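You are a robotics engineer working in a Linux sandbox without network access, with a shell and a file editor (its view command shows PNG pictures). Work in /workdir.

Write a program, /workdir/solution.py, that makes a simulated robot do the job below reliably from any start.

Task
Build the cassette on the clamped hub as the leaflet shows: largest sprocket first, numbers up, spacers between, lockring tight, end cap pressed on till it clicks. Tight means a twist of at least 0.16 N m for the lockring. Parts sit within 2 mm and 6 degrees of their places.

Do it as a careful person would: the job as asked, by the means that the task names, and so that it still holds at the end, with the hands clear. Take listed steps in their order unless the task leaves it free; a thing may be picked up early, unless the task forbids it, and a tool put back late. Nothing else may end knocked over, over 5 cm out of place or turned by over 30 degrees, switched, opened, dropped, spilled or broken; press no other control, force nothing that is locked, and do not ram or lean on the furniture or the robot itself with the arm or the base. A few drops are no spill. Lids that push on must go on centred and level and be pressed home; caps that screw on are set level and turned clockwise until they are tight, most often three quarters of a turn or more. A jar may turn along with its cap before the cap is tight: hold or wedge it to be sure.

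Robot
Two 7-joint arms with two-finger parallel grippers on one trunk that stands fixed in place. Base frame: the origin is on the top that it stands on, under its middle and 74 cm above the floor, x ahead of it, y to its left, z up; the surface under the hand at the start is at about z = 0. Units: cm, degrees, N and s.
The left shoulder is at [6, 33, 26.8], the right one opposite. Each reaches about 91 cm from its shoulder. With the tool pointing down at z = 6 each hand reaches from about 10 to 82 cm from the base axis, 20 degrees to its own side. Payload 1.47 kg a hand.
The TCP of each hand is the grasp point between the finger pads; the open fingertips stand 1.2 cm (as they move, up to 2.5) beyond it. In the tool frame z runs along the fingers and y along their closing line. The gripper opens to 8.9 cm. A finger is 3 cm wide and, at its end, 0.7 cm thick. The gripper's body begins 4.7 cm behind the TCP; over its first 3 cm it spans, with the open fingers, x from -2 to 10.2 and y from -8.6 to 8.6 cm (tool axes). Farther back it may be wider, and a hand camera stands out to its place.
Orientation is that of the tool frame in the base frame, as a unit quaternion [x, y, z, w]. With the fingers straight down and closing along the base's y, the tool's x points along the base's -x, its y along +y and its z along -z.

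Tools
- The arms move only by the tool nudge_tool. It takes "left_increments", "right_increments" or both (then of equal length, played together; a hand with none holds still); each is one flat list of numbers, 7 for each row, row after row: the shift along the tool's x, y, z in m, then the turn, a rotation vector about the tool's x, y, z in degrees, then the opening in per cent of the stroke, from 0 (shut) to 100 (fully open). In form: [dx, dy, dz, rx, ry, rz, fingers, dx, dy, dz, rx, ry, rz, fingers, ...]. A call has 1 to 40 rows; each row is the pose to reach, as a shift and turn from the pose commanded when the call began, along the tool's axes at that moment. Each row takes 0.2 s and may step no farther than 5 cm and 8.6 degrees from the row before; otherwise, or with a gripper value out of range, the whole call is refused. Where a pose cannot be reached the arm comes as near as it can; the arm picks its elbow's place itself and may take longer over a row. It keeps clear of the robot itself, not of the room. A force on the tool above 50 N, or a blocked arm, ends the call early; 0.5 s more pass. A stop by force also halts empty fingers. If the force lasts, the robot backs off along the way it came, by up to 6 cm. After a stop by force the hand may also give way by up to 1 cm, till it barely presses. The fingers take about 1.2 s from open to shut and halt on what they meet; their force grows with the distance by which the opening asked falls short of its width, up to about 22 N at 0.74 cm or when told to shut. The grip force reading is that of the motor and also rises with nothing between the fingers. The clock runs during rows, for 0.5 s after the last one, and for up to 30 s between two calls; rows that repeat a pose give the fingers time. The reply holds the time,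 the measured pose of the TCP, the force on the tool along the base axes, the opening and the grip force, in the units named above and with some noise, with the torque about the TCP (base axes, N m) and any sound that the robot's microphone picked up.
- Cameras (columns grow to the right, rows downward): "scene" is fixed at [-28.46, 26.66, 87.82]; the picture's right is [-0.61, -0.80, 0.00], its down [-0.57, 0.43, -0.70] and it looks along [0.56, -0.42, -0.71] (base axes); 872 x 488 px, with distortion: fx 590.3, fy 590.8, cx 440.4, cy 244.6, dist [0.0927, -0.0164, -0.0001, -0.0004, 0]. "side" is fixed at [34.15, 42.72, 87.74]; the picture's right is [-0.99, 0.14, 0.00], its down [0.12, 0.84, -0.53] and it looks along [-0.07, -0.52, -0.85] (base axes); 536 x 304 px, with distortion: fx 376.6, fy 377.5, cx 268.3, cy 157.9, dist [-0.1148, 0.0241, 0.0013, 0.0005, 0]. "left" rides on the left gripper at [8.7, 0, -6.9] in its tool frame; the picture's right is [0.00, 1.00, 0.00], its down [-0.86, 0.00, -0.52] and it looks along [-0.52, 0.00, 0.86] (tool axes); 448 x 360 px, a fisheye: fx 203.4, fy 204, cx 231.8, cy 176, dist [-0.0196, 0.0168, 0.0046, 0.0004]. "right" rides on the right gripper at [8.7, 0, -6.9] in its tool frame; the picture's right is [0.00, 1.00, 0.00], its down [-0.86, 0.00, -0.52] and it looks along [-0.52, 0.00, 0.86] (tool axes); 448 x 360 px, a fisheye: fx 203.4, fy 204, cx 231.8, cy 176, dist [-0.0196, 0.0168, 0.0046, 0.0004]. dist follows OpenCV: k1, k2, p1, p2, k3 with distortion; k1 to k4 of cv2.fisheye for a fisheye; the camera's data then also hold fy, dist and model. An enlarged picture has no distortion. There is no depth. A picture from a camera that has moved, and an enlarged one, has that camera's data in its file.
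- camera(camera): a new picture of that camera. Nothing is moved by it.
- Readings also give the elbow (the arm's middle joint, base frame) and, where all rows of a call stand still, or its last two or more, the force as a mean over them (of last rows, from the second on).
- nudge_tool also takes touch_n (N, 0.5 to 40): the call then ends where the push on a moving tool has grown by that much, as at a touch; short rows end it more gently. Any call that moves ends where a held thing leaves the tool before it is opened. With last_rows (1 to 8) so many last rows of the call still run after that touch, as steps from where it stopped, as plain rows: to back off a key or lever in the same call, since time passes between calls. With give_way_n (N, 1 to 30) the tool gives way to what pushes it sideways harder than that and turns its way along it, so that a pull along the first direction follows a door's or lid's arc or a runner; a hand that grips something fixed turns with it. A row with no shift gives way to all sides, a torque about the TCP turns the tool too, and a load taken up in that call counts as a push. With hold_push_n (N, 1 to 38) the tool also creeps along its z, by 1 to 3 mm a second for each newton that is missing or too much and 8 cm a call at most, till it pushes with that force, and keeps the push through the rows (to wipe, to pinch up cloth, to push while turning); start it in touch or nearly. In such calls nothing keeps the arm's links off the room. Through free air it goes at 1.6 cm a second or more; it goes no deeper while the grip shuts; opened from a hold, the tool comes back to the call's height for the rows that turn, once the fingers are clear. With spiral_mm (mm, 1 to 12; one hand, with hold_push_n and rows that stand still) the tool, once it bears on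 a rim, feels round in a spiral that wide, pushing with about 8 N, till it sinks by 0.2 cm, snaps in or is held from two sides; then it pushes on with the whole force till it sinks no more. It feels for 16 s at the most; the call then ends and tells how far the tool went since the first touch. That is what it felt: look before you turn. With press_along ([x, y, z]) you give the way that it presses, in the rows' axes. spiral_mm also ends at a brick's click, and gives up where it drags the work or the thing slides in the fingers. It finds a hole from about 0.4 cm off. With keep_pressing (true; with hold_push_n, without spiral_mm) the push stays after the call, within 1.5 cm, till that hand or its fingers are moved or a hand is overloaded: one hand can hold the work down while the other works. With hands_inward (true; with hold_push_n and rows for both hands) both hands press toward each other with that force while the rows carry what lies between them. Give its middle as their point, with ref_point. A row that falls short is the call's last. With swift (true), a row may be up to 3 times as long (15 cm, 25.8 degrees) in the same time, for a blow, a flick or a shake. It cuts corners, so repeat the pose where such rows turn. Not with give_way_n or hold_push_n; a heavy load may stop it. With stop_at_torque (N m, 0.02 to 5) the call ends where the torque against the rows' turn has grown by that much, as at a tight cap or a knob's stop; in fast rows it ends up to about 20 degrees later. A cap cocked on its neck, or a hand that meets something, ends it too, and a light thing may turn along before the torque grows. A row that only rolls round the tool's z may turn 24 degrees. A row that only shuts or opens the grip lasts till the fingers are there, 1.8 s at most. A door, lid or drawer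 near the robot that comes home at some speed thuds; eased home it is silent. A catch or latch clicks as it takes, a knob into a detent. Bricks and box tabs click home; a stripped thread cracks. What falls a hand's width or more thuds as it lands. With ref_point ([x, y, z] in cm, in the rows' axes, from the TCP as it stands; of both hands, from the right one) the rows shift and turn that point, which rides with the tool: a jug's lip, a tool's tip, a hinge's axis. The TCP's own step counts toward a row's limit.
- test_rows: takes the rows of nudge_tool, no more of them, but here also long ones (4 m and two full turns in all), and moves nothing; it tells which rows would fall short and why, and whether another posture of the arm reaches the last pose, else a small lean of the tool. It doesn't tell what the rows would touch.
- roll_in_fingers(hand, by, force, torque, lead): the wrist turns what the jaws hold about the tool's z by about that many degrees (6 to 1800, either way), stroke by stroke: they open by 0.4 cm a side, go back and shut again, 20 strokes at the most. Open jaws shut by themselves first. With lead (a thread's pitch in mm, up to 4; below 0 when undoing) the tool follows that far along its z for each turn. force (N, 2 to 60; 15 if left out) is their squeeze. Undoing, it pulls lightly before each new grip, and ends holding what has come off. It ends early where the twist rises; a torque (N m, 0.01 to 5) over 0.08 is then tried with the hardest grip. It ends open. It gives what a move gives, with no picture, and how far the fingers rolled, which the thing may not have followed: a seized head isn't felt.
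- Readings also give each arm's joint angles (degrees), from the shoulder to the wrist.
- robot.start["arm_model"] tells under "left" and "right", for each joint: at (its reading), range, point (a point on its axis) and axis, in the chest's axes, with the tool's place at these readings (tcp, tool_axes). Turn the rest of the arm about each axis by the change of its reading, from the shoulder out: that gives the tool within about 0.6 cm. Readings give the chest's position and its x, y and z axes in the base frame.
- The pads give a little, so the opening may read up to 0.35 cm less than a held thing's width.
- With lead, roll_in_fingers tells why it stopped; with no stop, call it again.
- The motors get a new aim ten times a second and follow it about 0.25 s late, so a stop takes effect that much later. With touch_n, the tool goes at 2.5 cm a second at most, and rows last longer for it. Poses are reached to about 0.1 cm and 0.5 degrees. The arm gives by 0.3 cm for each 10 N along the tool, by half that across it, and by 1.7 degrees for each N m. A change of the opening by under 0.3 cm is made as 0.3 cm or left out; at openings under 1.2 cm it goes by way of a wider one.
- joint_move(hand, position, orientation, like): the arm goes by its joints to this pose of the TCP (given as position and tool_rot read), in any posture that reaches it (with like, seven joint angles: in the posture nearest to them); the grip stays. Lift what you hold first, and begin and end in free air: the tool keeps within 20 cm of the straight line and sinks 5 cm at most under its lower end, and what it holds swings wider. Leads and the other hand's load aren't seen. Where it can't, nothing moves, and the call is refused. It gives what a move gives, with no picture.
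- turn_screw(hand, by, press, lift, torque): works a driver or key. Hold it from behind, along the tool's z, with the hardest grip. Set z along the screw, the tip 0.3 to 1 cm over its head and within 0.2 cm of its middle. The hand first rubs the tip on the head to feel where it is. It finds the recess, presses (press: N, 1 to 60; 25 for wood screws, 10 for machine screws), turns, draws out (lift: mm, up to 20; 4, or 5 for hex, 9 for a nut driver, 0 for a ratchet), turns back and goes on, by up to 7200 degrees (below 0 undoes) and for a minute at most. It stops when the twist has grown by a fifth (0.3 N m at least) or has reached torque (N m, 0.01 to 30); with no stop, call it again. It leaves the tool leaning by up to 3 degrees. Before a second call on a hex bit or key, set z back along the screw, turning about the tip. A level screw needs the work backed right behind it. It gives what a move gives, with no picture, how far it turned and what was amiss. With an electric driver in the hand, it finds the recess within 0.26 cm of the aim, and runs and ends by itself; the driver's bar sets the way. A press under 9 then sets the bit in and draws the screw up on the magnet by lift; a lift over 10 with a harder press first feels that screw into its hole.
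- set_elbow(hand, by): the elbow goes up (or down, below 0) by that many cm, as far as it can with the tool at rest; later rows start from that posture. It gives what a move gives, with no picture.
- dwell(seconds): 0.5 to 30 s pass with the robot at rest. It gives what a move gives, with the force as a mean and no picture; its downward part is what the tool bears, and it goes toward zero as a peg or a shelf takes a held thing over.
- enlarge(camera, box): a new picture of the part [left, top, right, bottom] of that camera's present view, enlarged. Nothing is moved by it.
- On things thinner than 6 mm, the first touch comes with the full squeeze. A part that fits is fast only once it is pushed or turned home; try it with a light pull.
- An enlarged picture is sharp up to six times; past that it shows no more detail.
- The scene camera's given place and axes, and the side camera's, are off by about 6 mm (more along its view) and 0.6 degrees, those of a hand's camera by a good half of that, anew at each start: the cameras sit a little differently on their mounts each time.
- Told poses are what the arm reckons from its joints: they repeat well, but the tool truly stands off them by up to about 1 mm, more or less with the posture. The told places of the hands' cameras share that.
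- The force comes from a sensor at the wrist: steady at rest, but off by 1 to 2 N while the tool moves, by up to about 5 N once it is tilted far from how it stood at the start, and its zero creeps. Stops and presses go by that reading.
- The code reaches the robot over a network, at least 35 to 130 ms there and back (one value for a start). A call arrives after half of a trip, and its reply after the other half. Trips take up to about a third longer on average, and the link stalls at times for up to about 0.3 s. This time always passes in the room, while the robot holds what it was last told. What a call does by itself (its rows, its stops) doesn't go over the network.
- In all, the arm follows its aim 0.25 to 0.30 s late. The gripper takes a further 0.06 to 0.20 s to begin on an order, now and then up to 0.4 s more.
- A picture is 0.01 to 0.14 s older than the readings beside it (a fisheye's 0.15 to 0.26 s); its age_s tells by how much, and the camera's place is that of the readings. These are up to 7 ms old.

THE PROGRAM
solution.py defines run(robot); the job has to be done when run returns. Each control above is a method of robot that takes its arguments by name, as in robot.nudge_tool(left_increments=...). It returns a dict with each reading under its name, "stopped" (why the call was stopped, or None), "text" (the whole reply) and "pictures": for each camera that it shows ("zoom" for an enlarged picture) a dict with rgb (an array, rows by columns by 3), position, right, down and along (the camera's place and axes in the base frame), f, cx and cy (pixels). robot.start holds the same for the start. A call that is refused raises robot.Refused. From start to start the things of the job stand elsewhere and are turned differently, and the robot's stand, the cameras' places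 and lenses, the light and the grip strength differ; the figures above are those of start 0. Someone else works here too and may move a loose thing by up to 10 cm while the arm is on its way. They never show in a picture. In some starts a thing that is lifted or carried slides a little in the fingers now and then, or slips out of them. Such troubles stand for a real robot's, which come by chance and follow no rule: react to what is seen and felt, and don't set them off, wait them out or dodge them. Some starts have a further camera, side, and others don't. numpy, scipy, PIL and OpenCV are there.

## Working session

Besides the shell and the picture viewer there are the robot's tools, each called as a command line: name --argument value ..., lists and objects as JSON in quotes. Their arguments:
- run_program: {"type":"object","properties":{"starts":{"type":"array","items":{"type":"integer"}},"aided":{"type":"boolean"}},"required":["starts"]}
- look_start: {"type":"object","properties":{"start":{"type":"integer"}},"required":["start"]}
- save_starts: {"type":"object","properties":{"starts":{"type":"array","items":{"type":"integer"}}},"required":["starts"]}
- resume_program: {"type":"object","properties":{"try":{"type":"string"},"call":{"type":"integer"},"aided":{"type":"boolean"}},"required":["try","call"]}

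Start 0 reads:
t: 0.0
left_position: [31.64, -5.13, 39.35]
left_tool_rot: [0.0, 1.0, 0.0, 0.0]
left_ft_force: [0.0, 0.0, 0.0]
left_moment: [0.0, 0.0, 0.0]
left_gripper_width: 8.89
left_gripper_force: 0.0
left_joint angles: [51.0, -2.3, 5.0, 92.3, 0.2, 90.0, -124.0]
left_elbow: [8.21, 29.61, 56.31]
right_position: [33.83, -46.78, 37.93]
right_tool_rot: [-0.001, 1.0, 0.0, -0.001]
right_ft_force: [0.0, 0.0, 0.0]
right_moment: [0.0, 0.0, 0.0]
right_gripper_width: 8.89
right_gripper_force: 0.0
right_joint angles: [-55.5, -33.9, 19.5, 120.4, 10.7, 92.0, 141.2]
right_elbow: [0.5, -21.89, 53.91]
chest position: [-0.01, -0.0, 26.8]
chest axes: [[1.0, 0.0004, 0.0], [-0.0004, 1.0, 0.0], [0.0, 0.0, 1.0]]
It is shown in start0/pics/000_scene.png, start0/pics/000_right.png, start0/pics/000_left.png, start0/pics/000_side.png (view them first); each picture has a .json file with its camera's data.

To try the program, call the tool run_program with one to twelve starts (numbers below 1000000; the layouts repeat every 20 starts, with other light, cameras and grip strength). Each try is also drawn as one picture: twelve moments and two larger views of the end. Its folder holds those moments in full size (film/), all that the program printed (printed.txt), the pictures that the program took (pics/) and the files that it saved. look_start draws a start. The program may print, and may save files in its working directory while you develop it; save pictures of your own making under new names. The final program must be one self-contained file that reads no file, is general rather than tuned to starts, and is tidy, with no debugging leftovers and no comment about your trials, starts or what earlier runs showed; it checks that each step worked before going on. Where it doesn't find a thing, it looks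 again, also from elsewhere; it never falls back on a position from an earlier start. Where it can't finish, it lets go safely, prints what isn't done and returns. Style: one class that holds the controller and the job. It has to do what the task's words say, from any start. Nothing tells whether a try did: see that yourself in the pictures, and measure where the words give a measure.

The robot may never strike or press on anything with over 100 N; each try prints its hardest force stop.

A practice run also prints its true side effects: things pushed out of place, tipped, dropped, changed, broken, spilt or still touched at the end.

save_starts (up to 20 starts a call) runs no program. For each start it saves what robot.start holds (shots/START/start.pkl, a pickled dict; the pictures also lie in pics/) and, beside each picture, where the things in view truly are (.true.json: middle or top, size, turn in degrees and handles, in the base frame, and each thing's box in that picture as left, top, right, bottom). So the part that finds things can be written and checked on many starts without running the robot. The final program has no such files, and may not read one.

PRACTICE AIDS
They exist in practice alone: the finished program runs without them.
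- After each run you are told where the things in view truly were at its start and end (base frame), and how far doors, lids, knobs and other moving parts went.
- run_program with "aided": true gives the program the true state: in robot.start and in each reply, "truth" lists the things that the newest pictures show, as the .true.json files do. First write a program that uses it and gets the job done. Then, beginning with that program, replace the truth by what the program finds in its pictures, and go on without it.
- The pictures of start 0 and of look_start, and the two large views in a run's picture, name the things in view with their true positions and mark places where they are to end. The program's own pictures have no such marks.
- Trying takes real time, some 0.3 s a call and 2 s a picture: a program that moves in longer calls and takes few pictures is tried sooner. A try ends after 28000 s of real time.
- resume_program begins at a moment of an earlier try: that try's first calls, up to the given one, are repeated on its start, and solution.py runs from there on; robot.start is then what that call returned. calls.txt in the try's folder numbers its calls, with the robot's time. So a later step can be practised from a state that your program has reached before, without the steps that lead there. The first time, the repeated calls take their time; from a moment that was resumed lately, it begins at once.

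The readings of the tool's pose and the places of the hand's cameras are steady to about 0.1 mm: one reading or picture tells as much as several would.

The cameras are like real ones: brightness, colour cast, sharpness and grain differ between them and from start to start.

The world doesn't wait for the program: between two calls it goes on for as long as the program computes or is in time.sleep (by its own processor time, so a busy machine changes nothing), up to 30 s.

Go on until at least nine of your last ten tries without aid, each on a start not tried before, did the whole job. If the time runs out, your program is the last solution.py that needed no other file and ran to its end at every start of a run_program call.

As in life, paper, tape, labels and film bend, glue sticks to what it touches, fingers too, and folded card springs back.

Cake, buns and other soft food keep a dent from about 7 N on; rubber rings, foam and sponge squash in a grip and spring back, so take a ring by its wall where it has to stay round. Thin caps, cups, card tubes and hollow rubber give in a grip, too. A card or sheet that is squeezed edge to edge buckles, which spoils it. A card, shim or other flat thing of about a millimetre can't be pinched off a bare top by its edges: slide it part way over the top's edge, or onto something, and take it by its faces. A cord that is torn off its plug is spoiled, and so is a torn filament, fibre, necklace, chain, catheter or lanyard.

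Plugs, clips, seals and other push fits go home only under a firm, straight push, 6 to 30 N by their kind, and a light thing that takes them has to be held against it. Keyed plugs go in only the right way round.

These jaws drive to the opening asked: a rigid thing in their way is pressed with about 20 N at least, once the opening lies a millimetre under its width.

```bash
cd /workdir; ls -laR . | head -50; cat start0/pics/*.json; nproc; free -g; python3 -V; pip list 2>/dev/null
```

```text
.:
total 16
drwxr-xr-x  4 agent agent 4096 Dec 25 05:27 .
drwxr-xr-x 22 root  root  4096 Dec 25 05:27 ..
drwxr-xr-x  2 agent agent 4096 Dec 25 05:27 pics
drwxr-xr-x  3 agent agent 4096 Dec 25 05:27 start0

./pics:
total 8
drwxr-xr-x 2 agent agent 4096 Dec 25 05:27 .
drwxr-xr-x 4 agent agent 4096 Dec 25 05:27 ..

./start0:
total 12
drwxr-xr-x 3 agent agent 4096 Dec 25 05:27 .
drwxr-xr-x 4 agent agent 4096 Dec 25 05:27 ..
drwxr-xr-x 2 agent agent 4096 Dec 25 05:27 pics

./start0/pics:
total 1484
drwxr-xr-x 2 agent agent   4096 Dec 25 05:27 .
drwxr-xr-x 3 agent agent   4096 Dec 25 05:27 ..
-rw-r--r-- 1 agent agent    265 Jan  1  1970 000_left.json
-rw-r--r-- 1 agent agent 250674 Jan  1  1970 000_left.png
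-rw-r--r-- 1 agent agent    267 Jan  1  1970 000_right.json
-rw-r--r-- 1 agent agent 282884 Jan  1  1970 000_right.png
-rw-r--r-- 1 agent agent    277 Jan  1  1970 000_scene.json
-rw-r--r-- 1 agent agent 713046 Jan  1  1970 000_scene.png
-rw-r--r-- 1 agent agent    273 Jan  1  1970 000_side.json
-rw-r--r-- 1 agent agent 234267 Jan  1  1970 000_side.png
{"position": [23.07, -5.1, 46.26], "right": [-0.0009, 1.0, 0.0004], "down": [0.8553, 0.0005, 0.518], "along": [0.518, 0.0008, -0.8553], "f": 203.4, "cx": 231.8, "cy": 176.0, "fy": 204.0, "dist": [-0.0196, 0.0168, 0.0046, 0.0004], "model": "fisheye", "age_s": 0.234}{"position": [25.19, -46.77, 44.83], "right": [-0.0022, 1.0, 0.0008], "down": [0.8565, 0.0014, 0.516], "along": [0.516, 0.0017, -0.8565], "f": 203.4, "cx": 231.8, "cy": 176.0, "fy": 204.0, "dist": [-0.0196, 0.0168, 0.0046, 0.0004], "model": "fisheye", "age_s": 0.191}{"position": [-28.46, 26.66, 87.82], "right": [-0.6054, -0.7959, 0.0], "down": [-0.5677, 0.4318, -0.7009], "along": [0.5579, -0.4243, -0.7133], "f": 590.3, "cx": 440.4, "cy": 244.6, "fy": 590.8, "dist": [0.0927, -0.0164, -0.0001, -0.0004, 0], "model": "radial", "age_s": 0.034}{"position": [34.15, 42.72, 87.74], "right": [-0.9899, 0.1417, 0.0], "down": [0.1205, 0.8422, -0.5255], "along": [-0.0745, -0.5202, -0.8508], "f": 376.6, "cx": 268.3, "cy": 157.9, "fy": 377.5, "dist": [-0.1148, 0.0241, 0.0013, 0.0005, 0], "model": "radial", "age_s": 0.034}2
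               total        used        free      shared  buff/cache   available
Mem:               3           0           3           0           0           3
Swap:              0           0           0
Python 3.13.15
```

View /workdir/start0/pics/000_scene.png

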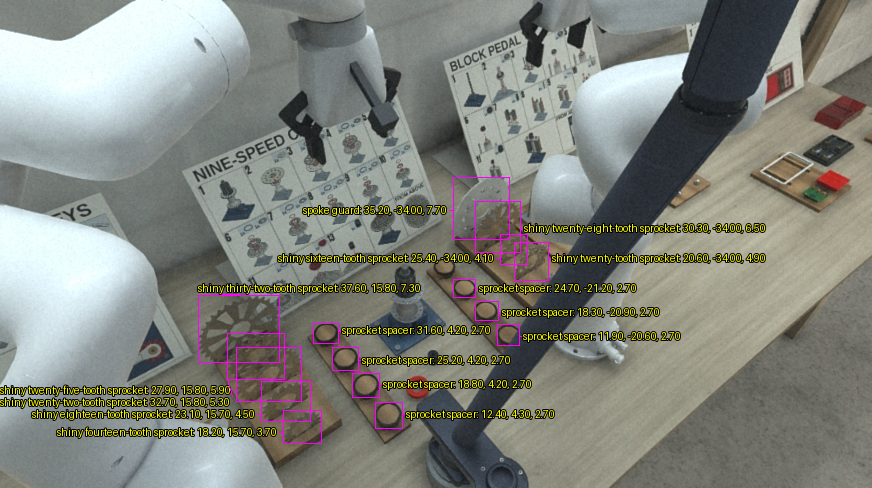

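View /workdir/start0/pics/000_right.png

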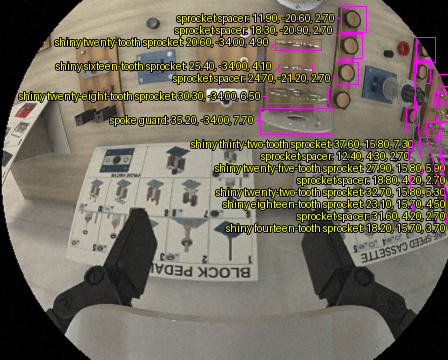

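View /workdir/start0/pics/000_left.png

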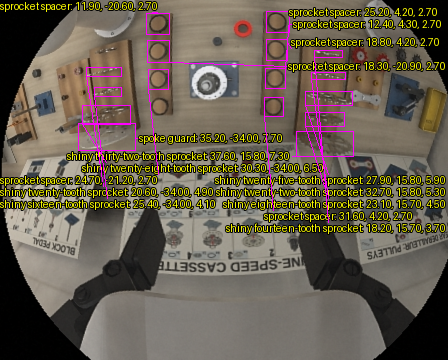

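View /workdir/start0/pics/000_side.png

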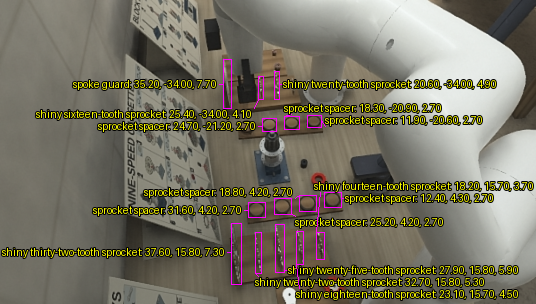

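save_starts --starts '[0,1,2,3,4,5,6,7,8,9,10,11,12,13,14,15,16,17,18,19]'

```text
shots/0: start.pkl, pics/000_scene.true.json, pics/000_right.true.json, pics/000_left.true.json, pics/000_side.true.json
shots/1: start.pkl, pics/000_scene.true.json, pics/000_right.true.json, pics/000_left.true.json, pics/000_side.true.json
shots/2: start.pkl, pics/000_scene.true.json, pics/000_right.true.json, pics/000_left.true.json, pics/000_side.true.json
shots/3: start.pkl, pics/000_scene.true.json, pics/000_right.true.json, pics/000_left.true.json, pics/000_side.true.json
shots/4: start.pkl, pics/000_scene.true.json, pics/000_right.true.json, pics/000_left.true.json, pics/000_side.true.json
shots/5: start.pkl, pics/000_scene.true.json, pics/000_right.true.json, pics/000_left.true.json, pics/000_side.true.json
shots/6: start.pkl, pics/000_scene.true.json, pics/000_right.true.json, pics/000_left.true.json, pics/000_side.true.json
shots/7: start.pkl, pics/000_scene.true.json, pics/000_right.true.json, pics/000_left.true.json, pics/000_side.true.json
shots/8: start.pkl, pics/000_scene.true.json, pics/000_right.true.json, pics/000_left.true.json, pics/000_side.true.json
shots/9: start.pkl, pics/000_scene.true.json, pics/000_right.true.json, pics/000_left.true.json, pics/000_side.true.json
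shots/10: start.pkl, pics/000_scene.true.json, pics/000_right.true.json, pics/000_left.true.json, pics/000_side.true.json
shots/11: start.pkl, pics/000_scene.true.json, pics/000_right.true.json, pics/000_left.true.json, pics/000_side.true.json
shots/12: start.pkl, pics/000_scene.true.json, pics/000_right.true.json, pics/000_left.true.json, pics/000_side.true.json
shots/13: start.pkl, pics/000_scene.true.json, pics/000_right.true.json, pics/000_left.true.json, pics/000_side.true.json
shots/14: start.pkl, pics/000_scene.true.json, pics/000_right.true.json, pics/000_left.true.json, pics/000_side.true.json
shots/15: start.pkl, pics/000_scene.true.json, pics/000_right.true.json, pics/000_left.true.json, pics/000_side.true.json
shots/16: start.pkl, pics/000_scene.true.json, pics/000_right.true.json, pics/000_left.true.json, pics/000_side.true.json
shots/17: start.pkl, pics/000_scene.true.json, pics/000_right.true.json, pics/000_left.true.json, pics/000_side.true.json
shots/18: start.pkl, pics/000_scene.true.json, pics/000_right.true.json, pics/000_left.true.json, pics/000_side.true.json
shots/19: start.pkl, pics/000_scene.true.json, pics/000_right.true.json, pics/000_left.true.json, pics/000_side.true.json
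```

```bash
cd /workdir; cat > tools_dump.py <<'E'
import json,glob,pickle,sys
for s in range(20):
    d=pickle.load(open(f'shots/{s}/start.pkl','rb'))
    th={}
    for f in glob.glob(f'shots/{s}/pics/*.true.json'):
        j=json.load(open(f))
        for t in j['things']:
            th[(t['name'],tuple(t.get('centre',t.get('top',[]))))]=t
        ex=[k for k in j if k not in('things','time_s')]
        if ex: print(ex)
    print('== start',s,list(d['pictures']),d['left_position'],d['right_position'],d['chest position'],d['chest axes'][0])
    if s<4:
      for k,t in sorted(th.items()):
        print('  ',{a:b for a,b in t.items() if a!='box'})
E
python3 tools_dump.py
```

```text
== start 0 ['scene', 'right', 'left', 'side'] [31.64, -5.13, 39.35] [33.83, -46.78, 37.93] [-0.01, -0.0, 26.8] [1.0, 0.0004, 0.0]
   {'name': 'shiny eighteen-tooth sprocket', 'centre': [23.1, 15.7, 4.5], 'size': [7.7, 7.7, 0.2], 'yaw': -90.0, 'tilt': 88, 'foot_top_z': [0.6, 8.3]}
   {'name': 'shiny fourteen-tooth sprocket', 'centre': [18.2, 15.7, 3.7], 'size': [6.1, 6.1, 0.2], 'yaw': -90.0, 'tilt': 88, 'foot_top_z': [0.6, 6.7]}
   {'name': 'shiny sixteen-tooth sprocket', 'centre': [25.4, -34.0, 4.1], 'size': [6.9, 6.9, 0.2], 'yaw': -90.0, 'tilt': 88, 'foot_top_z': [0.6, 7.5]}
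   {'name': 'shiny thirty-two-tooth sprocket', 'centre': [37.6, 15.8, 7.3], 'size': [13.4, 13.4, 0.2], 'yaw': -90.0, 'tilt': 88, 'foot_top_z': [0.6, 14.0]}
   {'name': 'shiny twenty-eight-tooth sprocket', 'centre': [30.3, -34.0, 6.5], 'size': [11.7, 11.7, 0.2], 'yaw': -90.0, 'tilt': 88, 'foot_top_z': [0.6, 12.3]}
   {'name': 'shiny twenty-five-tooth sprocket', 'centre': [27.9, 15.8, 5.9], 'size': [10.5, 10.5, 0.2], 'yaw': -90.0, 'tilt': 88, 'foot_top_z': [0.6, 11.1]}
   {'name': 'shiny twenty-tooth sprocket', 'centre': [20.6, -34.0, 4.9], 'size': [8.5, 8.5, 0.2], 'yaw': -90.0, 'tilt': 88, 'foot_top_z': [0.6, 9.1]}
   {'name': 'shiny twenty-two-tooth sprocket', 'centre': [32.7, 15.8, 5.3], 'size': [9.3, 9.3, 0.2], 'yaw': -90.0, 'tilt': 88, 'foot_top_z': [0.6, 9.9]}
   {'name': 'spoke guard', 'centre': [35.2, -34.0, 7.7], 'size': [14.2, 14.2, 0.2], 'yaw': -90.0, 'tilt': 88, 'foot_top_z': [0.6, 14.8]}
   {'name': 'sprocket spacer', 'centre': [11.9, -20.6, 2.7], 'size': [4.2, 4.2, 0.3], 'yaw': -93.0, 'tilt': 0, 'foot_top_z': [2.6, 2.9]}
   {'name': 'sprocket spacer', 'centre': [12.4, 4.3, 2.7], 'size': [4.2, 4.2, 0.3], 'yaw': -90.0, 'tilt': 0, 'foot_top_z': [2.6, 2.9]}
   {'name': 'sprocket spacer', 'centre': [18.3, -20.9, 2.7], 'size': [4.2, 4.2, 0.3], 'yaw': -93.0, 'tilt': 0, 'foot_top_z': [2.6, 2.9]}
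   {'name': 'sprocket spacer', 'centre': [18.8, 4.2, 2.7], 'size': [4.2, 4.2, 0.3], 'yaw': -90.0, 'tilt': 0, 'foot_top_z': [2.6, 2.9]}
   {'name': 'sprocket spacer', 'centre': [24.7, -21.2, 2.7], 'size': [4.2, 4.2, 0.3], 'yaw': -93.0, 'tilt': 0, 'foot_top_z': [2.6, 2.9]}
   {'name': 'sprocket spacer', 'centre': [25.2, 4.2, 2.7], 'size': [4.2, 4.2, 0.3], 'yaw': -90.0, 'tilt': 0, 'foot_top_z': [2.6, 2.9]}
   {'name': 'sprocket spacer', 'centre': [31.6, 4.2, 2.7], 'size': [4.2, 4.2, 0.3], 'yaw': -90.0, 'tilt': 0, 'foot_top_z': [2.6, 2.9]}
== start 1 ['scene', 'right', 'left', 'side'] [34.72, 18.17, 42.9] [34.13, -19.15, 38.04] [-0.01, 0.0, 26.8] [1.0, 0.0004, 0.0]
   {'name': 'shiny eighteen-tooth sprocket', 'centre': [25.5, 34.2, 4.5], 'size': [7.7, 7.7, 0.2], 'yaw': -88.0, 'tilt': 88, 'foot_top_z': [0.6, 8.3]}
   {'name': 'shiny fourteen-tooth sprocket', 'centre': [20.7, 33.9, 3.7], 'size': [6.1, 6.1, 0.2], 'yaw': -88.0, 'tilt': 88, 'foot_top_z': [0.6, 6.7]}
   {'name': 'shiny sixteen-tooth sprocket', 'centre': [30.8, -13.9, 4.1], 'size': [6.9, 6.9, 0.2], 'yaw': -86.0, 'tilt': 88, 'foot_top_z': [0.6, 7.5]}
   {'name': 'shiny thirty-two-tooth sprocket', 'centre': [40.0, 34.8, 7.3], 'size': [13.4, 13.4, 0.2], 'yaw': -88.0, 'tilt': 88, 'foot_top_z': [0.6, 14.0]}
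   {'name': 'shiny twenty-eight-tooth sprocket', 'centre': [35.7, -13.6, 6.5], 'size': [11.7, 11.7, 0.2], 'yaw': -86.0, 'tilt': 88, 'foot_top_z': [0.6, 12.3]}
   {'name': 'shiny twenty-five-tooth sprocket', 'centre': [30.4, 34.4, 5.9], 'size': [10.5, 10.5, 0.2], 'yaw': -88.0, 'tilt': 88, 'foot_top_z': [0.6, 11.1]}
   {'name': 'shiny twenty-tooth sprocket', 'centre': [26.1, -14.2, 4.9], 'size': [8.5, 8.5, 0.2], 'yaw': -86.0, 'tilt': 88, 'foot_top_z': [0.6, 9.1]}
   {'name': 'shiny twenty-two-tooth sprocket', 'centre': [35.1, 34.6, 5.3], 'size': [9.3, 9.3, 0.2], 'yaw': -88.0, 'tilt': 88, 'foot_top_z': [0.6, 9.9]}
   {'name': 'spoke guard', 'centre': [40.5, -13.3, 7.7], 'size': [14.2, 14.2, 0.2], 'yaw': -86.0, 'tilt': 88, 'foot_top_z': [0.6, 14.8]}
   {'name': 'sprocket spacer', 'centre': [20.8, 23.5, 2.7], 'size': [4.2, 4.2, 0.3], 'yaw': -92.0, 'tilt': 0, 'foot_top_z': [2.6, 2.9]}
   {'name': 'sprocket spacer', 'centre': [22.4, -1.2, 2.7], 'size': [4.2, 4.2, 0.3], 'yaw': -83.0, 'tilt': 0, 'foot_top_z': [2.6, 2.9]}
   {'name': 'sprocket spacer', 'centre': [27.2, 23.4, 2.7], 'size': [4.2, 4.2, 0.3], 'yaw': -92.0, 'tilt': 0, 'foot_top_z': [2.6, 2.9]}
   {'name': 'sprocket spacer', 'centre': [28.8, -0.4, 2.7], 'size': [4.2, 4.2, 0.3], 'yaw': -83.0, 'tilt': 0, 'foot_top_z': [2.6, 2.9]}
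   {'name': 'sprocket spacer', 'centre': [33.6, 23.2, 2.7], 'size': [4.2, 4.2, 0.3], 'yaw': -92.0, 'tilt': 0, 'foot_top_z': [2.6, 2.9]}
   {'name': 'sprocket spacer', 'centre': [35.1, 0.4, 2.7], 'size': [4.2, 4.2, 0.3], 'yaw': -83.0, 'tilt': 0, 'foot_top_z': [2.6, 2.9]}
   {'name': 'sprocket spacer', 'centre': [40.0, 23.0, 2.7], 'size': [4.2, 4.2, 0.3], 'yaw': -92.0, 'tilt': 0, 'foot_top_z': [2.6, 2.9]}
== start 2 ['scene', 'right', 'left', 'side'] [46.21, 2.46, 37.58] [34.39, -36.23, 39.35] [-0.0, -0.0, 26.79] [1.0, 0.0, 0.0]
   {'name': 'shiny eighteen-tooth sprocket', 'centre': [25.4, 24.2, 4.5], 'size': [7.7, 7.7, 0.2], 'yaw': -88.0, 'tilt': 88, 'foot_top_z': [0.6, 8.3]}
   {'name': 'shiny fourteen-tooth sprocket', 'centre': [20.5, 24.0, 3.7], 'size': [6.1, 6.1, 0.2], 'yaw': -88.0, 'tilt': 88, 'foot_top_z': [0.6, 6.7]}
   {'name': 'shiny sixteen-tooth sprocket', 'centre': [25.4, -24.0, 4.1], 'size': [6.9, 6.9, 0.2], 'yaw': -90.0, 'tilt': 88, 'foot_top_z': [0.6, 7.5]}
   {'name': 'shiny thirty-two-tooth sprocket', 'centre': [39.9, 24.8, 7.3], 'size': [13.4, 13.4, 0.2], 'yaw': -88.0, 'tilt': 88, 'foot_top_z': [0.6, 14.0]}
   {'name': 'shiny twenty-eight-tooth sprocket', 'centre': [30.3, -24.0, 6.5], 'size': [11.7, 11.7, 0.2], 'yaw': -90.0, 'tilt': 88, 'foot_top_z': [0.6, 12.3]}
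   {'name': 'shiny twenty-five-tooth sprocket', 'centre': [30.2, 24.4, 5.9], 'size': [10.5, 10.5, 0.2], 'yaw': -88.0, 'tilt': 88, 'foot_top_z': [0.6, 11.1]}
   {'name': 'shiny twenty-tooth sprocket', 'centre': [20.6, -24.0, 4.9], 'size': [8.5, 8.5, 0.2], 'yaw': -90.0, 'tilt': 88, 'foot_top_z': [0.6, 9.1]}
   {'name': 'shiny twenty-two-tooth sprocket', 'centre': [35.0, 24.6, 5.3], 'size': [9.3, 9.3, 0.2], 'yaw': -88.0, 'tilt': 88, 'foot_top_z': [0.6, 9.9]}
   {'name': 'spoke guard', 'centre': [35.1, -24.0, 7.7], 'size': [14.2, 14.2, 0.2], 'yaw': -90.0, 'tilt': 88, 'foot_top_z': [0.6, 14.8]}
   {'name': 'sprocket spacer', 'centre': [15.4, -12.5, 2.7], 'size': [4.2, 4.2, 0.3], 'yaw': -87.0, 'tilt': 0, 'foot_top_z': [2.6, 2.9]}
   {'name': 'sprocket spacer', 'centre': [17.5, 13.3, 2.7], 'size': [4.2, 4.2, 0.3], 'yaw': -89.0, 'tilt': 0, 'foot_top_z': [2.6, 2.9]}
   {'name': 'sprocket spacer', 'centre': [21.8, -12.2, 2.7], 'size': [4.2, 4.2, 0.3], 'yaw': -87.0, 'tilt': 0, 'foot_top_z': [2.6, 2.9]}
   {'name': 'sprocket spacer', 'centre': [23.8, 13.4, 2.7], 'size': [4.2, 4.2, 0.3], 'yaw': -89.0, 'tilt': 0, 'foot_top_z': [2.6, 2.9]}
   {'name': 'sprocket spacer', 'centre': [28.2, -11.9, 2.7], 'size': [4.2, 4.2, 0.3], 'yaw': -87.0, 'tilt': 0, 'foot_top_z': [2.6, 2.9]}
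   {'name': 'sprocket spacer', 'centre': [30.2, 13.6, 2.7], 'size': [4.2, 4.2, 0.3], 'yaw': -89.0, 'tilt': 0, 'foot_top_z': [2.6, 2.9]}
   {'name': 'sprocket spacer', 'centre': [36.6, 13.7, 2.7], 'size': [4.2, 4.2, 0.3], 'yaw': -89.0, 'tilt': 0, 'foot_top_z': [2.6, 2.9]}
== start 3 ['scene', 'right', 'left', 'side'] [31.83, -3.81, 36.59] [36.51, -47.09, 45.08] [-0.01, 0.0, 26.82] [1.0, 0.0004, 0.0]
   {'name': 'shiny eighteen-tooth sprocket', 'centre': [20.6, 21.0, 4.5], 'size': [7.7, 7.7, 0.2], 'yaw': -90.0, 'tilt': 88, 'foot_top_z': [0.6, 8.3]}
   {'name': 'shiny fourteen-tooth sprocket', 'centre': [15.8, 21.0, 3.7], 'size': [6.1, 6.1, 0.2], 'yaw': -90.0, 'tilt': 88, 'foot_top_z': [0.6, 6.7]}
   {'name': 'shiny sixteen-tooth sprocket', 'centre': [28.0, -28.7, 4.1], 'size': [6.9, 6.9, 0.2], 'yaw': -87.0, 'tilt': 88, 'foot_top_z': [0.6, 7.5]}
   {'name': 'shiny thirty-two-tooth sprocket', 'centre': [35.1, 21.0, 7.3], 'size': [13.4, 13.4, 0.2], 'yaw': -90.0, 'tilt': 88, 'foot_top_z': [0.6, 14.0]}
   {'name': 'shiny twenty-eight-tooth sprocket', 'centre': [32.8, -28.5, 6.5], 'size': [11.7, 11.7, 0.2], 'yaw': -87.0, 'tilt': 88, 'foot_top_z': [0.6, 12.3]}
   {'name': 'shiny twenty-five-tooth sprocket', 'centre': [25.5, 21.0, 5.9], 'size': [10.5, 10.5, 0.2], 'yaw': -90.0, 'tilt': 88, 'foot_top_z': [0.6, 11.1]}
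   {'name': 'shiny twenty-tooth sprocket', 'centre': [23.2, -28.9, 4.9], 'size': [8.5, 8.5, 0.2], 'yaw': -87.0, 'tilt': 88, 'foot_top_z': [0.6, 9.1]}
   {'name': 'shiny twenty-two-tooth sprocket', 'centre': [30.2, 21.0, 5.3], 'size': [9.3, 9.3, 0.2], 'yaw': -90.0, 'tilt': 88, 'foot_top_z': [0.6, 9.9]}
   {'name': 'spoke guard', 'centre': [37.7, -28.2, 7.7], 'size': [14.2, 14.2, 0.2], 'yaw': -87.0, 'tilt': 88, 'foot_top_z': [0.6, 14.8]}
   {'name': 'sprocket spacer', 'centre': [13.6, -16.4, 2.7], 'size': [4.2, 4.2, 0.3], 'yaw': -86.0, 'tilt': 0, 'foot_top_z': [2.6, 2.9]}
   {'name': 'sprocket spacer', 'centre': [16.4, 9.1, 2.7], 'size': [4.2, 4.2, 0.3], 'yaw': -92.0, 'tilt': 0, 'foot_top_z': [2.6, 2.9]}
   {'name': 'sprocket spacer', 'centre': [20.0, -16.0, 2.7], 'size': [4.2, 4.2, 0.3], 'yaw': -86.0, 'tilt': 0, 'foot_top_z': [2.6, 2.9]}
   {'name': 'sprocket spacer', 'centre': [22.8, 8.9, 2.7], 'size': [4.2, 4.2, 0.3], 'yaw': -92.0, 'tilt': 0, 'foot_top_z': [2.6, 2.9]}
   {'name': 'sprocket spacer', 'centre': [26.4, -15.6, 2.7], 'size': [4.2, 4.2, 0.3], 'yaw': -86.0, 'tilt': 0, 'foot_top_z': [2.6, 2.9]}
   {'name': 'sprocket spacer', 'centre': [29.2, 8.7, 2.7], 'size': [4.2, 4.2, 0.3], 'yaw': -92.0, 'tilt': 0, 'foot_top_z': [2.6, 2.9]}
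   {'name': 'sprocket spacer', 'centre': [35.6, 8.6, 2.7], 'size': [4.2, 4.2, 0.3], 'yaw': -92.0, 'tilt': 0, 'foot_top_z': [2.6, 2.9]}
== start 4 ['scene', 'right', 'left', 'side'] [38.12, 26.22, 42.98] [38.29, -8.06, 43.39] [0.01, 0.0, 26.81] [1.0, 0.0, 0.0]
== start 5 ['scene', 'right', 'left', 'side'] [31.91, -2.75, 40.13] [33.55, -43.2, 44.94] [-0.0, 0.01, 26.8] [1.0, 0.0004, 0.0]
== start 6 ['scene', 'right', 'left', 'side'] [33.15, 20.87, 42.58] [37.68, -10.86, 34.12] [-0.01, 0.01, 26.81] [1.0, 0.0004, 0.0]
== start 7 ['scene', 'right', 'left', 'side'] [38.0, 26.42, 35.88] [37.4, -11.7, 34.37] [0.01, 0.01, 26.8] [1.0, 0.0, 0.0]
== start 8 ['scene', 'right', 'left', 'side'] [58.35, 8.95, 34.81] [34.29, -31.14, 40.22] [0.0, -0.0, 26.81] [1.0, 0.0004, 0.0]
== start 9 ['scene', 'right', 'left', 'side'] [37.68, 10.75, 36.16] [35.69, -16.07, 41.41] [0.02, -0.0, 26.8] [1.0, 0.0004, 0.0]
== start 10 ['scene', 'right', 'left', 'side'] [45.67, 7.71, 40.66] [34.15, -19.18, 40.3] [-0.01, -0.01, 26.79] [1.0, 0.0004, 0.0]
== start 11 ['scene', 'right', 'left', 'side'] [37.85, 10.12, 35.99] [32.96, -21.25, 37.52] [-0.01, -0.01, 26.79] [1.0, 0.0004, 0.0]
== start 12 ['scene', 'right', 'left', 'side'] [39.16, 0.74, 41.48] [36.16, -44.94, 37.43] [-0.0, 0.0, 26.79] [1.0, 0.0, 0.0]
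== start 13 ['scene', 'right', 'left', 'side'] [31.87, -3.56, 39.42] [30.32, -43.95, 38.81] [0.0, -0.0, 26.8] [1.0, 0.0004, 0.0]
== start 14 ['scene', 'right', 'left', 'side'] [35.34, 17.01, 42.97] [36.63, -13.9, 38.26] [-0.01, -0.0, 26.81] [1.0, 0.0, 0.0]
== start 15 ['scene', 'right', 'left', 'side'] [37.72, 10.63, 38.76] [34.33, -18.69, 34.44] [0.02, -0.01, 26.8] [1.0, 0.0, 0.0]
== start 16 ['scene', 'right', 'left', 'side'] [31.53, -5.56, 37.47] [35.12, -38.3, 44.15] [0.01, 0.0, 26.8] [1.0, 0.0, 0.0]
== start 17 ['scene', 'right', 'left', 'side'] [46.29, 1.01, 37.46] [27.58, -27.79, 43.27] [-0.0, 0.0, 26.81] [1.0, 0.0004, 0.0]
== start 18 ['scene', 'right', 'left', 'side'] [32.9, 21.32, 37.03] [38.33, -8.03, 37.42] [0.0, 0.0, 26.79] [1.0, 0.0, 0.0]
== start 19 ['scene', 'right', 'left', 'side'] [32.0, -1.38, 43.67] [36.22, -46.49, 36.24] [-0.0, -0.01, 26.78] [1.0, 0.0, 0.0]
```

View /workdir/shots/0/pics/000_scene.png

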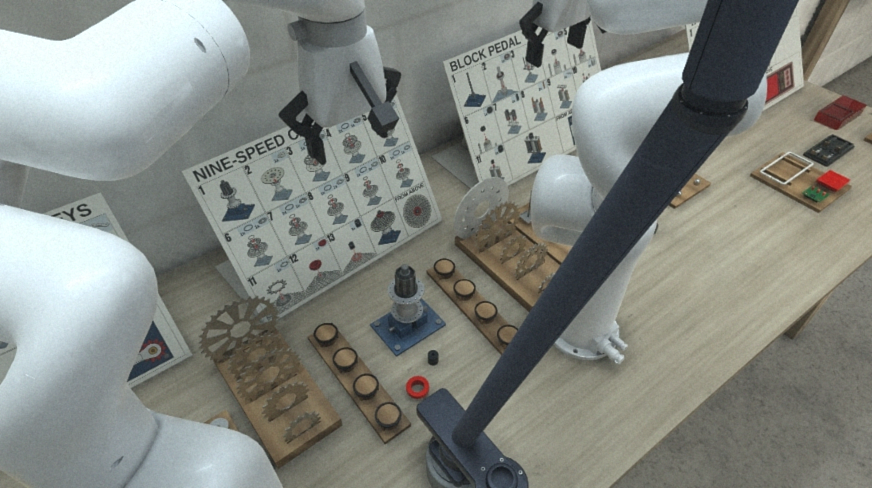

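```bash
cd /workdir; cat > solution.py <<'E'
def run(robot):
    print(robot.start.get('truth'))
    for cam,box in [('scene',[180,100,330,220]),('scene',[280,90,440,210]),('scene',[200,200,350,320]),('scene',[300,170,450,290]),('scene',[350,250,470,410]),('scene',[190,285,350,470]),('scene',[440,170,570,310]),('side',[230,110,340,200]),('left',[170,10,270,110])]:
        r=robot.enlarge(camera=cam,box=box)
        print(r['text'])
        for c,p in r['pictures'].items(): print(c,{a:(b if a!='rgb' else b.shape) for a,b in p.items()})
    print(r.get('truth'))
E
```

```text
(no output)
```

run_program --starts '[0]' --aided true

```text
start 0: the program ran to its end; ended at 1 s after 9 calls; force stops 0; side effects: none; picture: runs/002_start0/film.png
truly, at the start (base frame, cm): spoke guard middle [35.2, -34.0, 7.7], turned -90.0 degrees; shiny thirty-two-tooth sprocket middle [37.6, 15.8, 7.3], turned -90.0 degrees; sprocket spacer middle [12.4, 4.3, 2.7], turned -90.0 degrees; shiny twenty-eight-tooth sprocket middle [30.3, -34.0, 6.5], turned -90.0 degrees; sprocket spacer middle [11.9, -20.6, 2.7], turned -93.0 degrees; shiny twenty-five-tooth sprocket middle [27.9, 15.8, 5.9], turned -90.0 degrees; sprocket spacer middle [18.8, 4.2, 2.7], turned -90.0 degrees; shiny twenty-two-tooth sprocket middle [32.7, 15.8, 5.3], turned -90.0 degrees; sprocket spacer middle [18.3, -20.9, 2.7], turned -93.0 degrees; shiny twenty-tooth sprocket middle [20.6, -34.0, 4.9], turned -90.0 degrees; sprocket spacer middle [25.2, 4.2, 2.7], turned -90.0 degrees; shiny eighteen-tooth sprocket middle [23.1, 15.7, 4.5], turned -90.0 degrees; sprocket spacer middle [24.7, -21.2, 2.7], turned -93.0 degrees; shiny sixteen-tooth sprocket middle [25.4, -34.0, 4.1], turned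 -90.0 degrees; sprocket spacer middle [31.6, 4.2, 2.7], turned -90.0 degrees; shiny fourteen-tooth sprocket middle [18.2, 15.7, 3.7], turned -90.0 degrees
truly, at the end (base frame, cm): spoke guard middle [35.2, -34.0, 7.7], turned -90.0 degrees; shiny thirty-two-tooth sprocket middle [37.6, 15.8, 7.3], turned -90.0 degrees; sprocket spacer middle [12.4, 4.3, 2.7], turned -90.0 degrees; shiny twenty-eight-tooth sprocket middle [30.3, -34.0, 6.5], turned -90.0 degrees; sprocket spacer middle [11.9, -20.6, 2.7], turned -93.0 degrees; shiny twenty-five-tooth sprocket middle [27.9, 15.8, 5.9], turned -90.0 degrees; sprocket spacer middle [18.8, 4.2, 2.7], turned -90.0 degrees; shiny twenty-two-tooth sprocket middle [32.7, 15.8, 5.3], turned -90.0 degrees; sprocket spacer middle [18.3, -20.9, 2.7], turned -93.0 degrees; shiny twenty-tooth sprocket middle [20.6, -34.0, 4.9], turned -90.0 degrees; sprocket spacer middle [25.2, 4.2, 2.7], turned -90.0 degrees; shiny eighteen-tooth sprocket middle [23.1, 15.7, 4.5], turned -90.0 degrees; sprocket spacer middle [24.7, -21.2, 2.7], turned -93.0 degrees; shiny sixteen-tooth sprocket middle [25.4, -34.0, 4.1], turned -90.0 degrees; sprocket spacer middle [31.6, 4.2, 2.7], turned -90.0 degrees; shiny fourteen-tooth sprocket middle [18.2, 15.7, 3.7], turned -90.0 degrees
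rray([-4.e-04,  1.e+00,  4.e-04]), 'down': array([8.553e-01, 2.000e-04, 5.181e-01]), 'along': array([ 5.181e-01,  5.000e-04, -8.553e-01]), 'f': 576.5, 'cx': 271.7, 'cy': 641.7, 'age_s': 0.218, 'rgb': (448, 448, 3)}
[{'name': 'spoke guard', 'centre': [35.2, -34.0, 7.7], 'size': [14.2, 14.2, 0.2], 'yaw': -90.0, 'tilt': 88, 'foot_top_z': [0.6, 14.8]}, {'name': 'shiny thirty-two-tooth sprocket', 'centre': [37.6, 15.8, 7.3], 'size': [13.4, 13.4, 0.2], 'yaw': -90.0, 'tilt': 88, 'foot_top_z': [0.6, 14.0]}, {'name': 'sprocket spacer', 'centre': [12.4, 4.3, 2.7], 'size': [4.2, 4.2, 0.3], 'yaw': -90.0, 'tilt': 0, 'foot_top_z': [2.6, 2.9]}, {'name': 'shiny twenty-eight-tooth sprocket', 'centre': [30.3, -34.0, 6.5], 'size': [11.7, 11.7, 0.2], 'yaw': -90.0, 'tilt': 88, 'foot_top_z': [0.6, 12.3]}, {'name': 'sprocket spacer', 'centre': [11.9, -20.6, 2.7], 'size': [4.2, 4.2, 0.3], 'yaw': -93.0, 'tilt': 0, 'foot_top_z': [2.6, 2.9]}, {'name': 'shiny twenty-five-tooth sprocket', 'centre': [27.9, 15.8, 5.9], 'size': [10.5, 10.5, 0.2], 'yaw': -90.0, 'tilt': 88, 'foot_top_z': [0.6, 11.1]}, {'name': 'sprocket spacer', 'centre': [18.8, 4.2, 2.7], 'size': [4.2, 4.2, 0.3], 'yaw': -90.0, 'tilt': 0, 'foot_top_z': [2.6, 2.9]}, {'name': 'shiny twenty-two-tooth sprocket', 'centre': [32.7, 15.8, 5.3], 'size': [9.3, 9.3, 0.2], 'yaw': -90.0, 'tilt': 88, 'foot_top_z': [0.6, 9.9]}, {'name': 'sprocket spacer', 'centre': [18.3, -20.9, 2.7], 'size': [4.2, 4.2, 0.3], 'yaw': -93.0, 'tilt': 0, 'foot_top_z': [2.6, 2.9]}, {'name': 'shiny twenty-tooth sprocket', 'centre': [20.6, -34.0, 4.9], 'size': [8.5, 8.5, 0.2], 'yaw': -90.0, 'tilt': 88, 'foot_top_z': [0.6, 9.1]}, {'name': 'sprocket spacer', 'centre': [25.2, 4.2, 2.7], 'size': [4.2, 4.2, 0.3], 'yaw': -90.0, 'tilt': 0, 'foot_top_z': [2.6, 2.9]}, {'name': 'shiny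 eighteen-tooth sprocket', 'centre': [23.1, 15.7, 4.5], 'size': [7.7, 7.7, 0.2], 'yaw': -90.0, 'tilt': 88, 'foot_top_z': [0.6, 8.3]}, {'name': 'sprocket spacer', 'centre': [24.7, -21.2, 2.7], 'size': [4.2, 4.2, 0.3], 'yaw': -93.0, 'tilt': 0, 'foot_top_z': [2.6, 2.9]}, {'name': 'shiny sixteen-tooth sprocket', 'centre': [25.4, -34.0, 4.1], 'size': [6.9, 6.9, 0.2], 'yaw': -90.0, 'tilt': 88, 'foot_top_z': [0.6, 7.5]}, {'name': 'sprocket spacer', 'centre': [31.6, 4.2, 2.7], 'size': [4.2, 4.2, 0.3], 'yaw': -90.0, 'tilt': 0, 'foot_top_z': [2.6, 2.9]}, {'name': 'shiny fourteen-tooth sprocket', 'centre': [18.2, 15.7, 3.7], 'size': [6.1, 6.1, 0.2], 'yaw': -90.0, 'tilt': 88, 'foot_top_z': [0.6, 6.7]}]
```

```bash
cd /workdir; ls -R runs/002_start0; cat runs/002_start0/calls.txt; cat > mont.py <<'E'
import sys,cv2,numpy as np
def mont(files,out,cols=3,size=None):
    ims=[cv2.imread(f) if isinstance(f,str) else f for f in files]
    if size: ims=[cv2.resize(i,None,fx=size/max(i.shape[:2]),fy=size/max(i.shape[:2]),interpolation=cv2.INTER_CUBIC) for i in ims]
    h=max(i.shape[0] for i in ims);w=max(i.shape[1] for i in ims)
    rows=(len(ims)+cols-1)//cols
    M=np.zeros((rows*h,cols*w,3),np.uint8)
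    for k,i in enumerate(ims):
        M[k//cols*h:k//cols*h+i.shape[0],k%cols*w:k%cols*w+i.shape[1]]=i
    cv2.imwrite(out,M)
if __name__=='__main__':
    mont(sys.argv[4:],sys.argv[1],int(sys.argv[2]),int(sys.argv[3]) or None)
E
mkdir -p v; python3 mont.py v/a.png 2 0 $(ls runs/002_start0/pics/*zoom.png | head -4);  python3 mont.py v/b.png 3 0 $(ls runs/002_start0/pics/*zoom.png | tail -5)
```

```text
runs/002_start0:
calls.txt
film
film.png
pics
printed.txt
solution.py

runs/002_start0/film:
00_0s.png
01_0s.png
02_0s.png
03_0s.png
04_0s.png
05_0s.png
06_1s.png
07_1s.png
08_1s.png
09_1s.png
10_1s.png
11_1s.png

runs/002_start0/pics:
000_left.json
000_left.png
000_right.json
000_right.png
000_scene.json
000_scene.png
000_side.json
000_side.png
001_zoom.json
001_zoom.png
002_zoom.json
002_zoom.png
003_zoom.json
003_zoom.png
004_zoom.json
004_zoom.png
005_zoom.json
005_zoom.png
006_zoom.json
006_zoom.png
007_zoom.json
007_zoom.png
008_zoom.json
008_zoom.png
009_zoom.json
009_zoom.png
1 0.1 s enlarge
2 0.2 s enlarge
3 0.3 s enlarge
4 0.4 s enlarge
5 0.5 s enlarge
6 0.6 s enlarge
7 0.7 s enlarge
8 0.8 s enlarge
9 0.9 s enlarge
```

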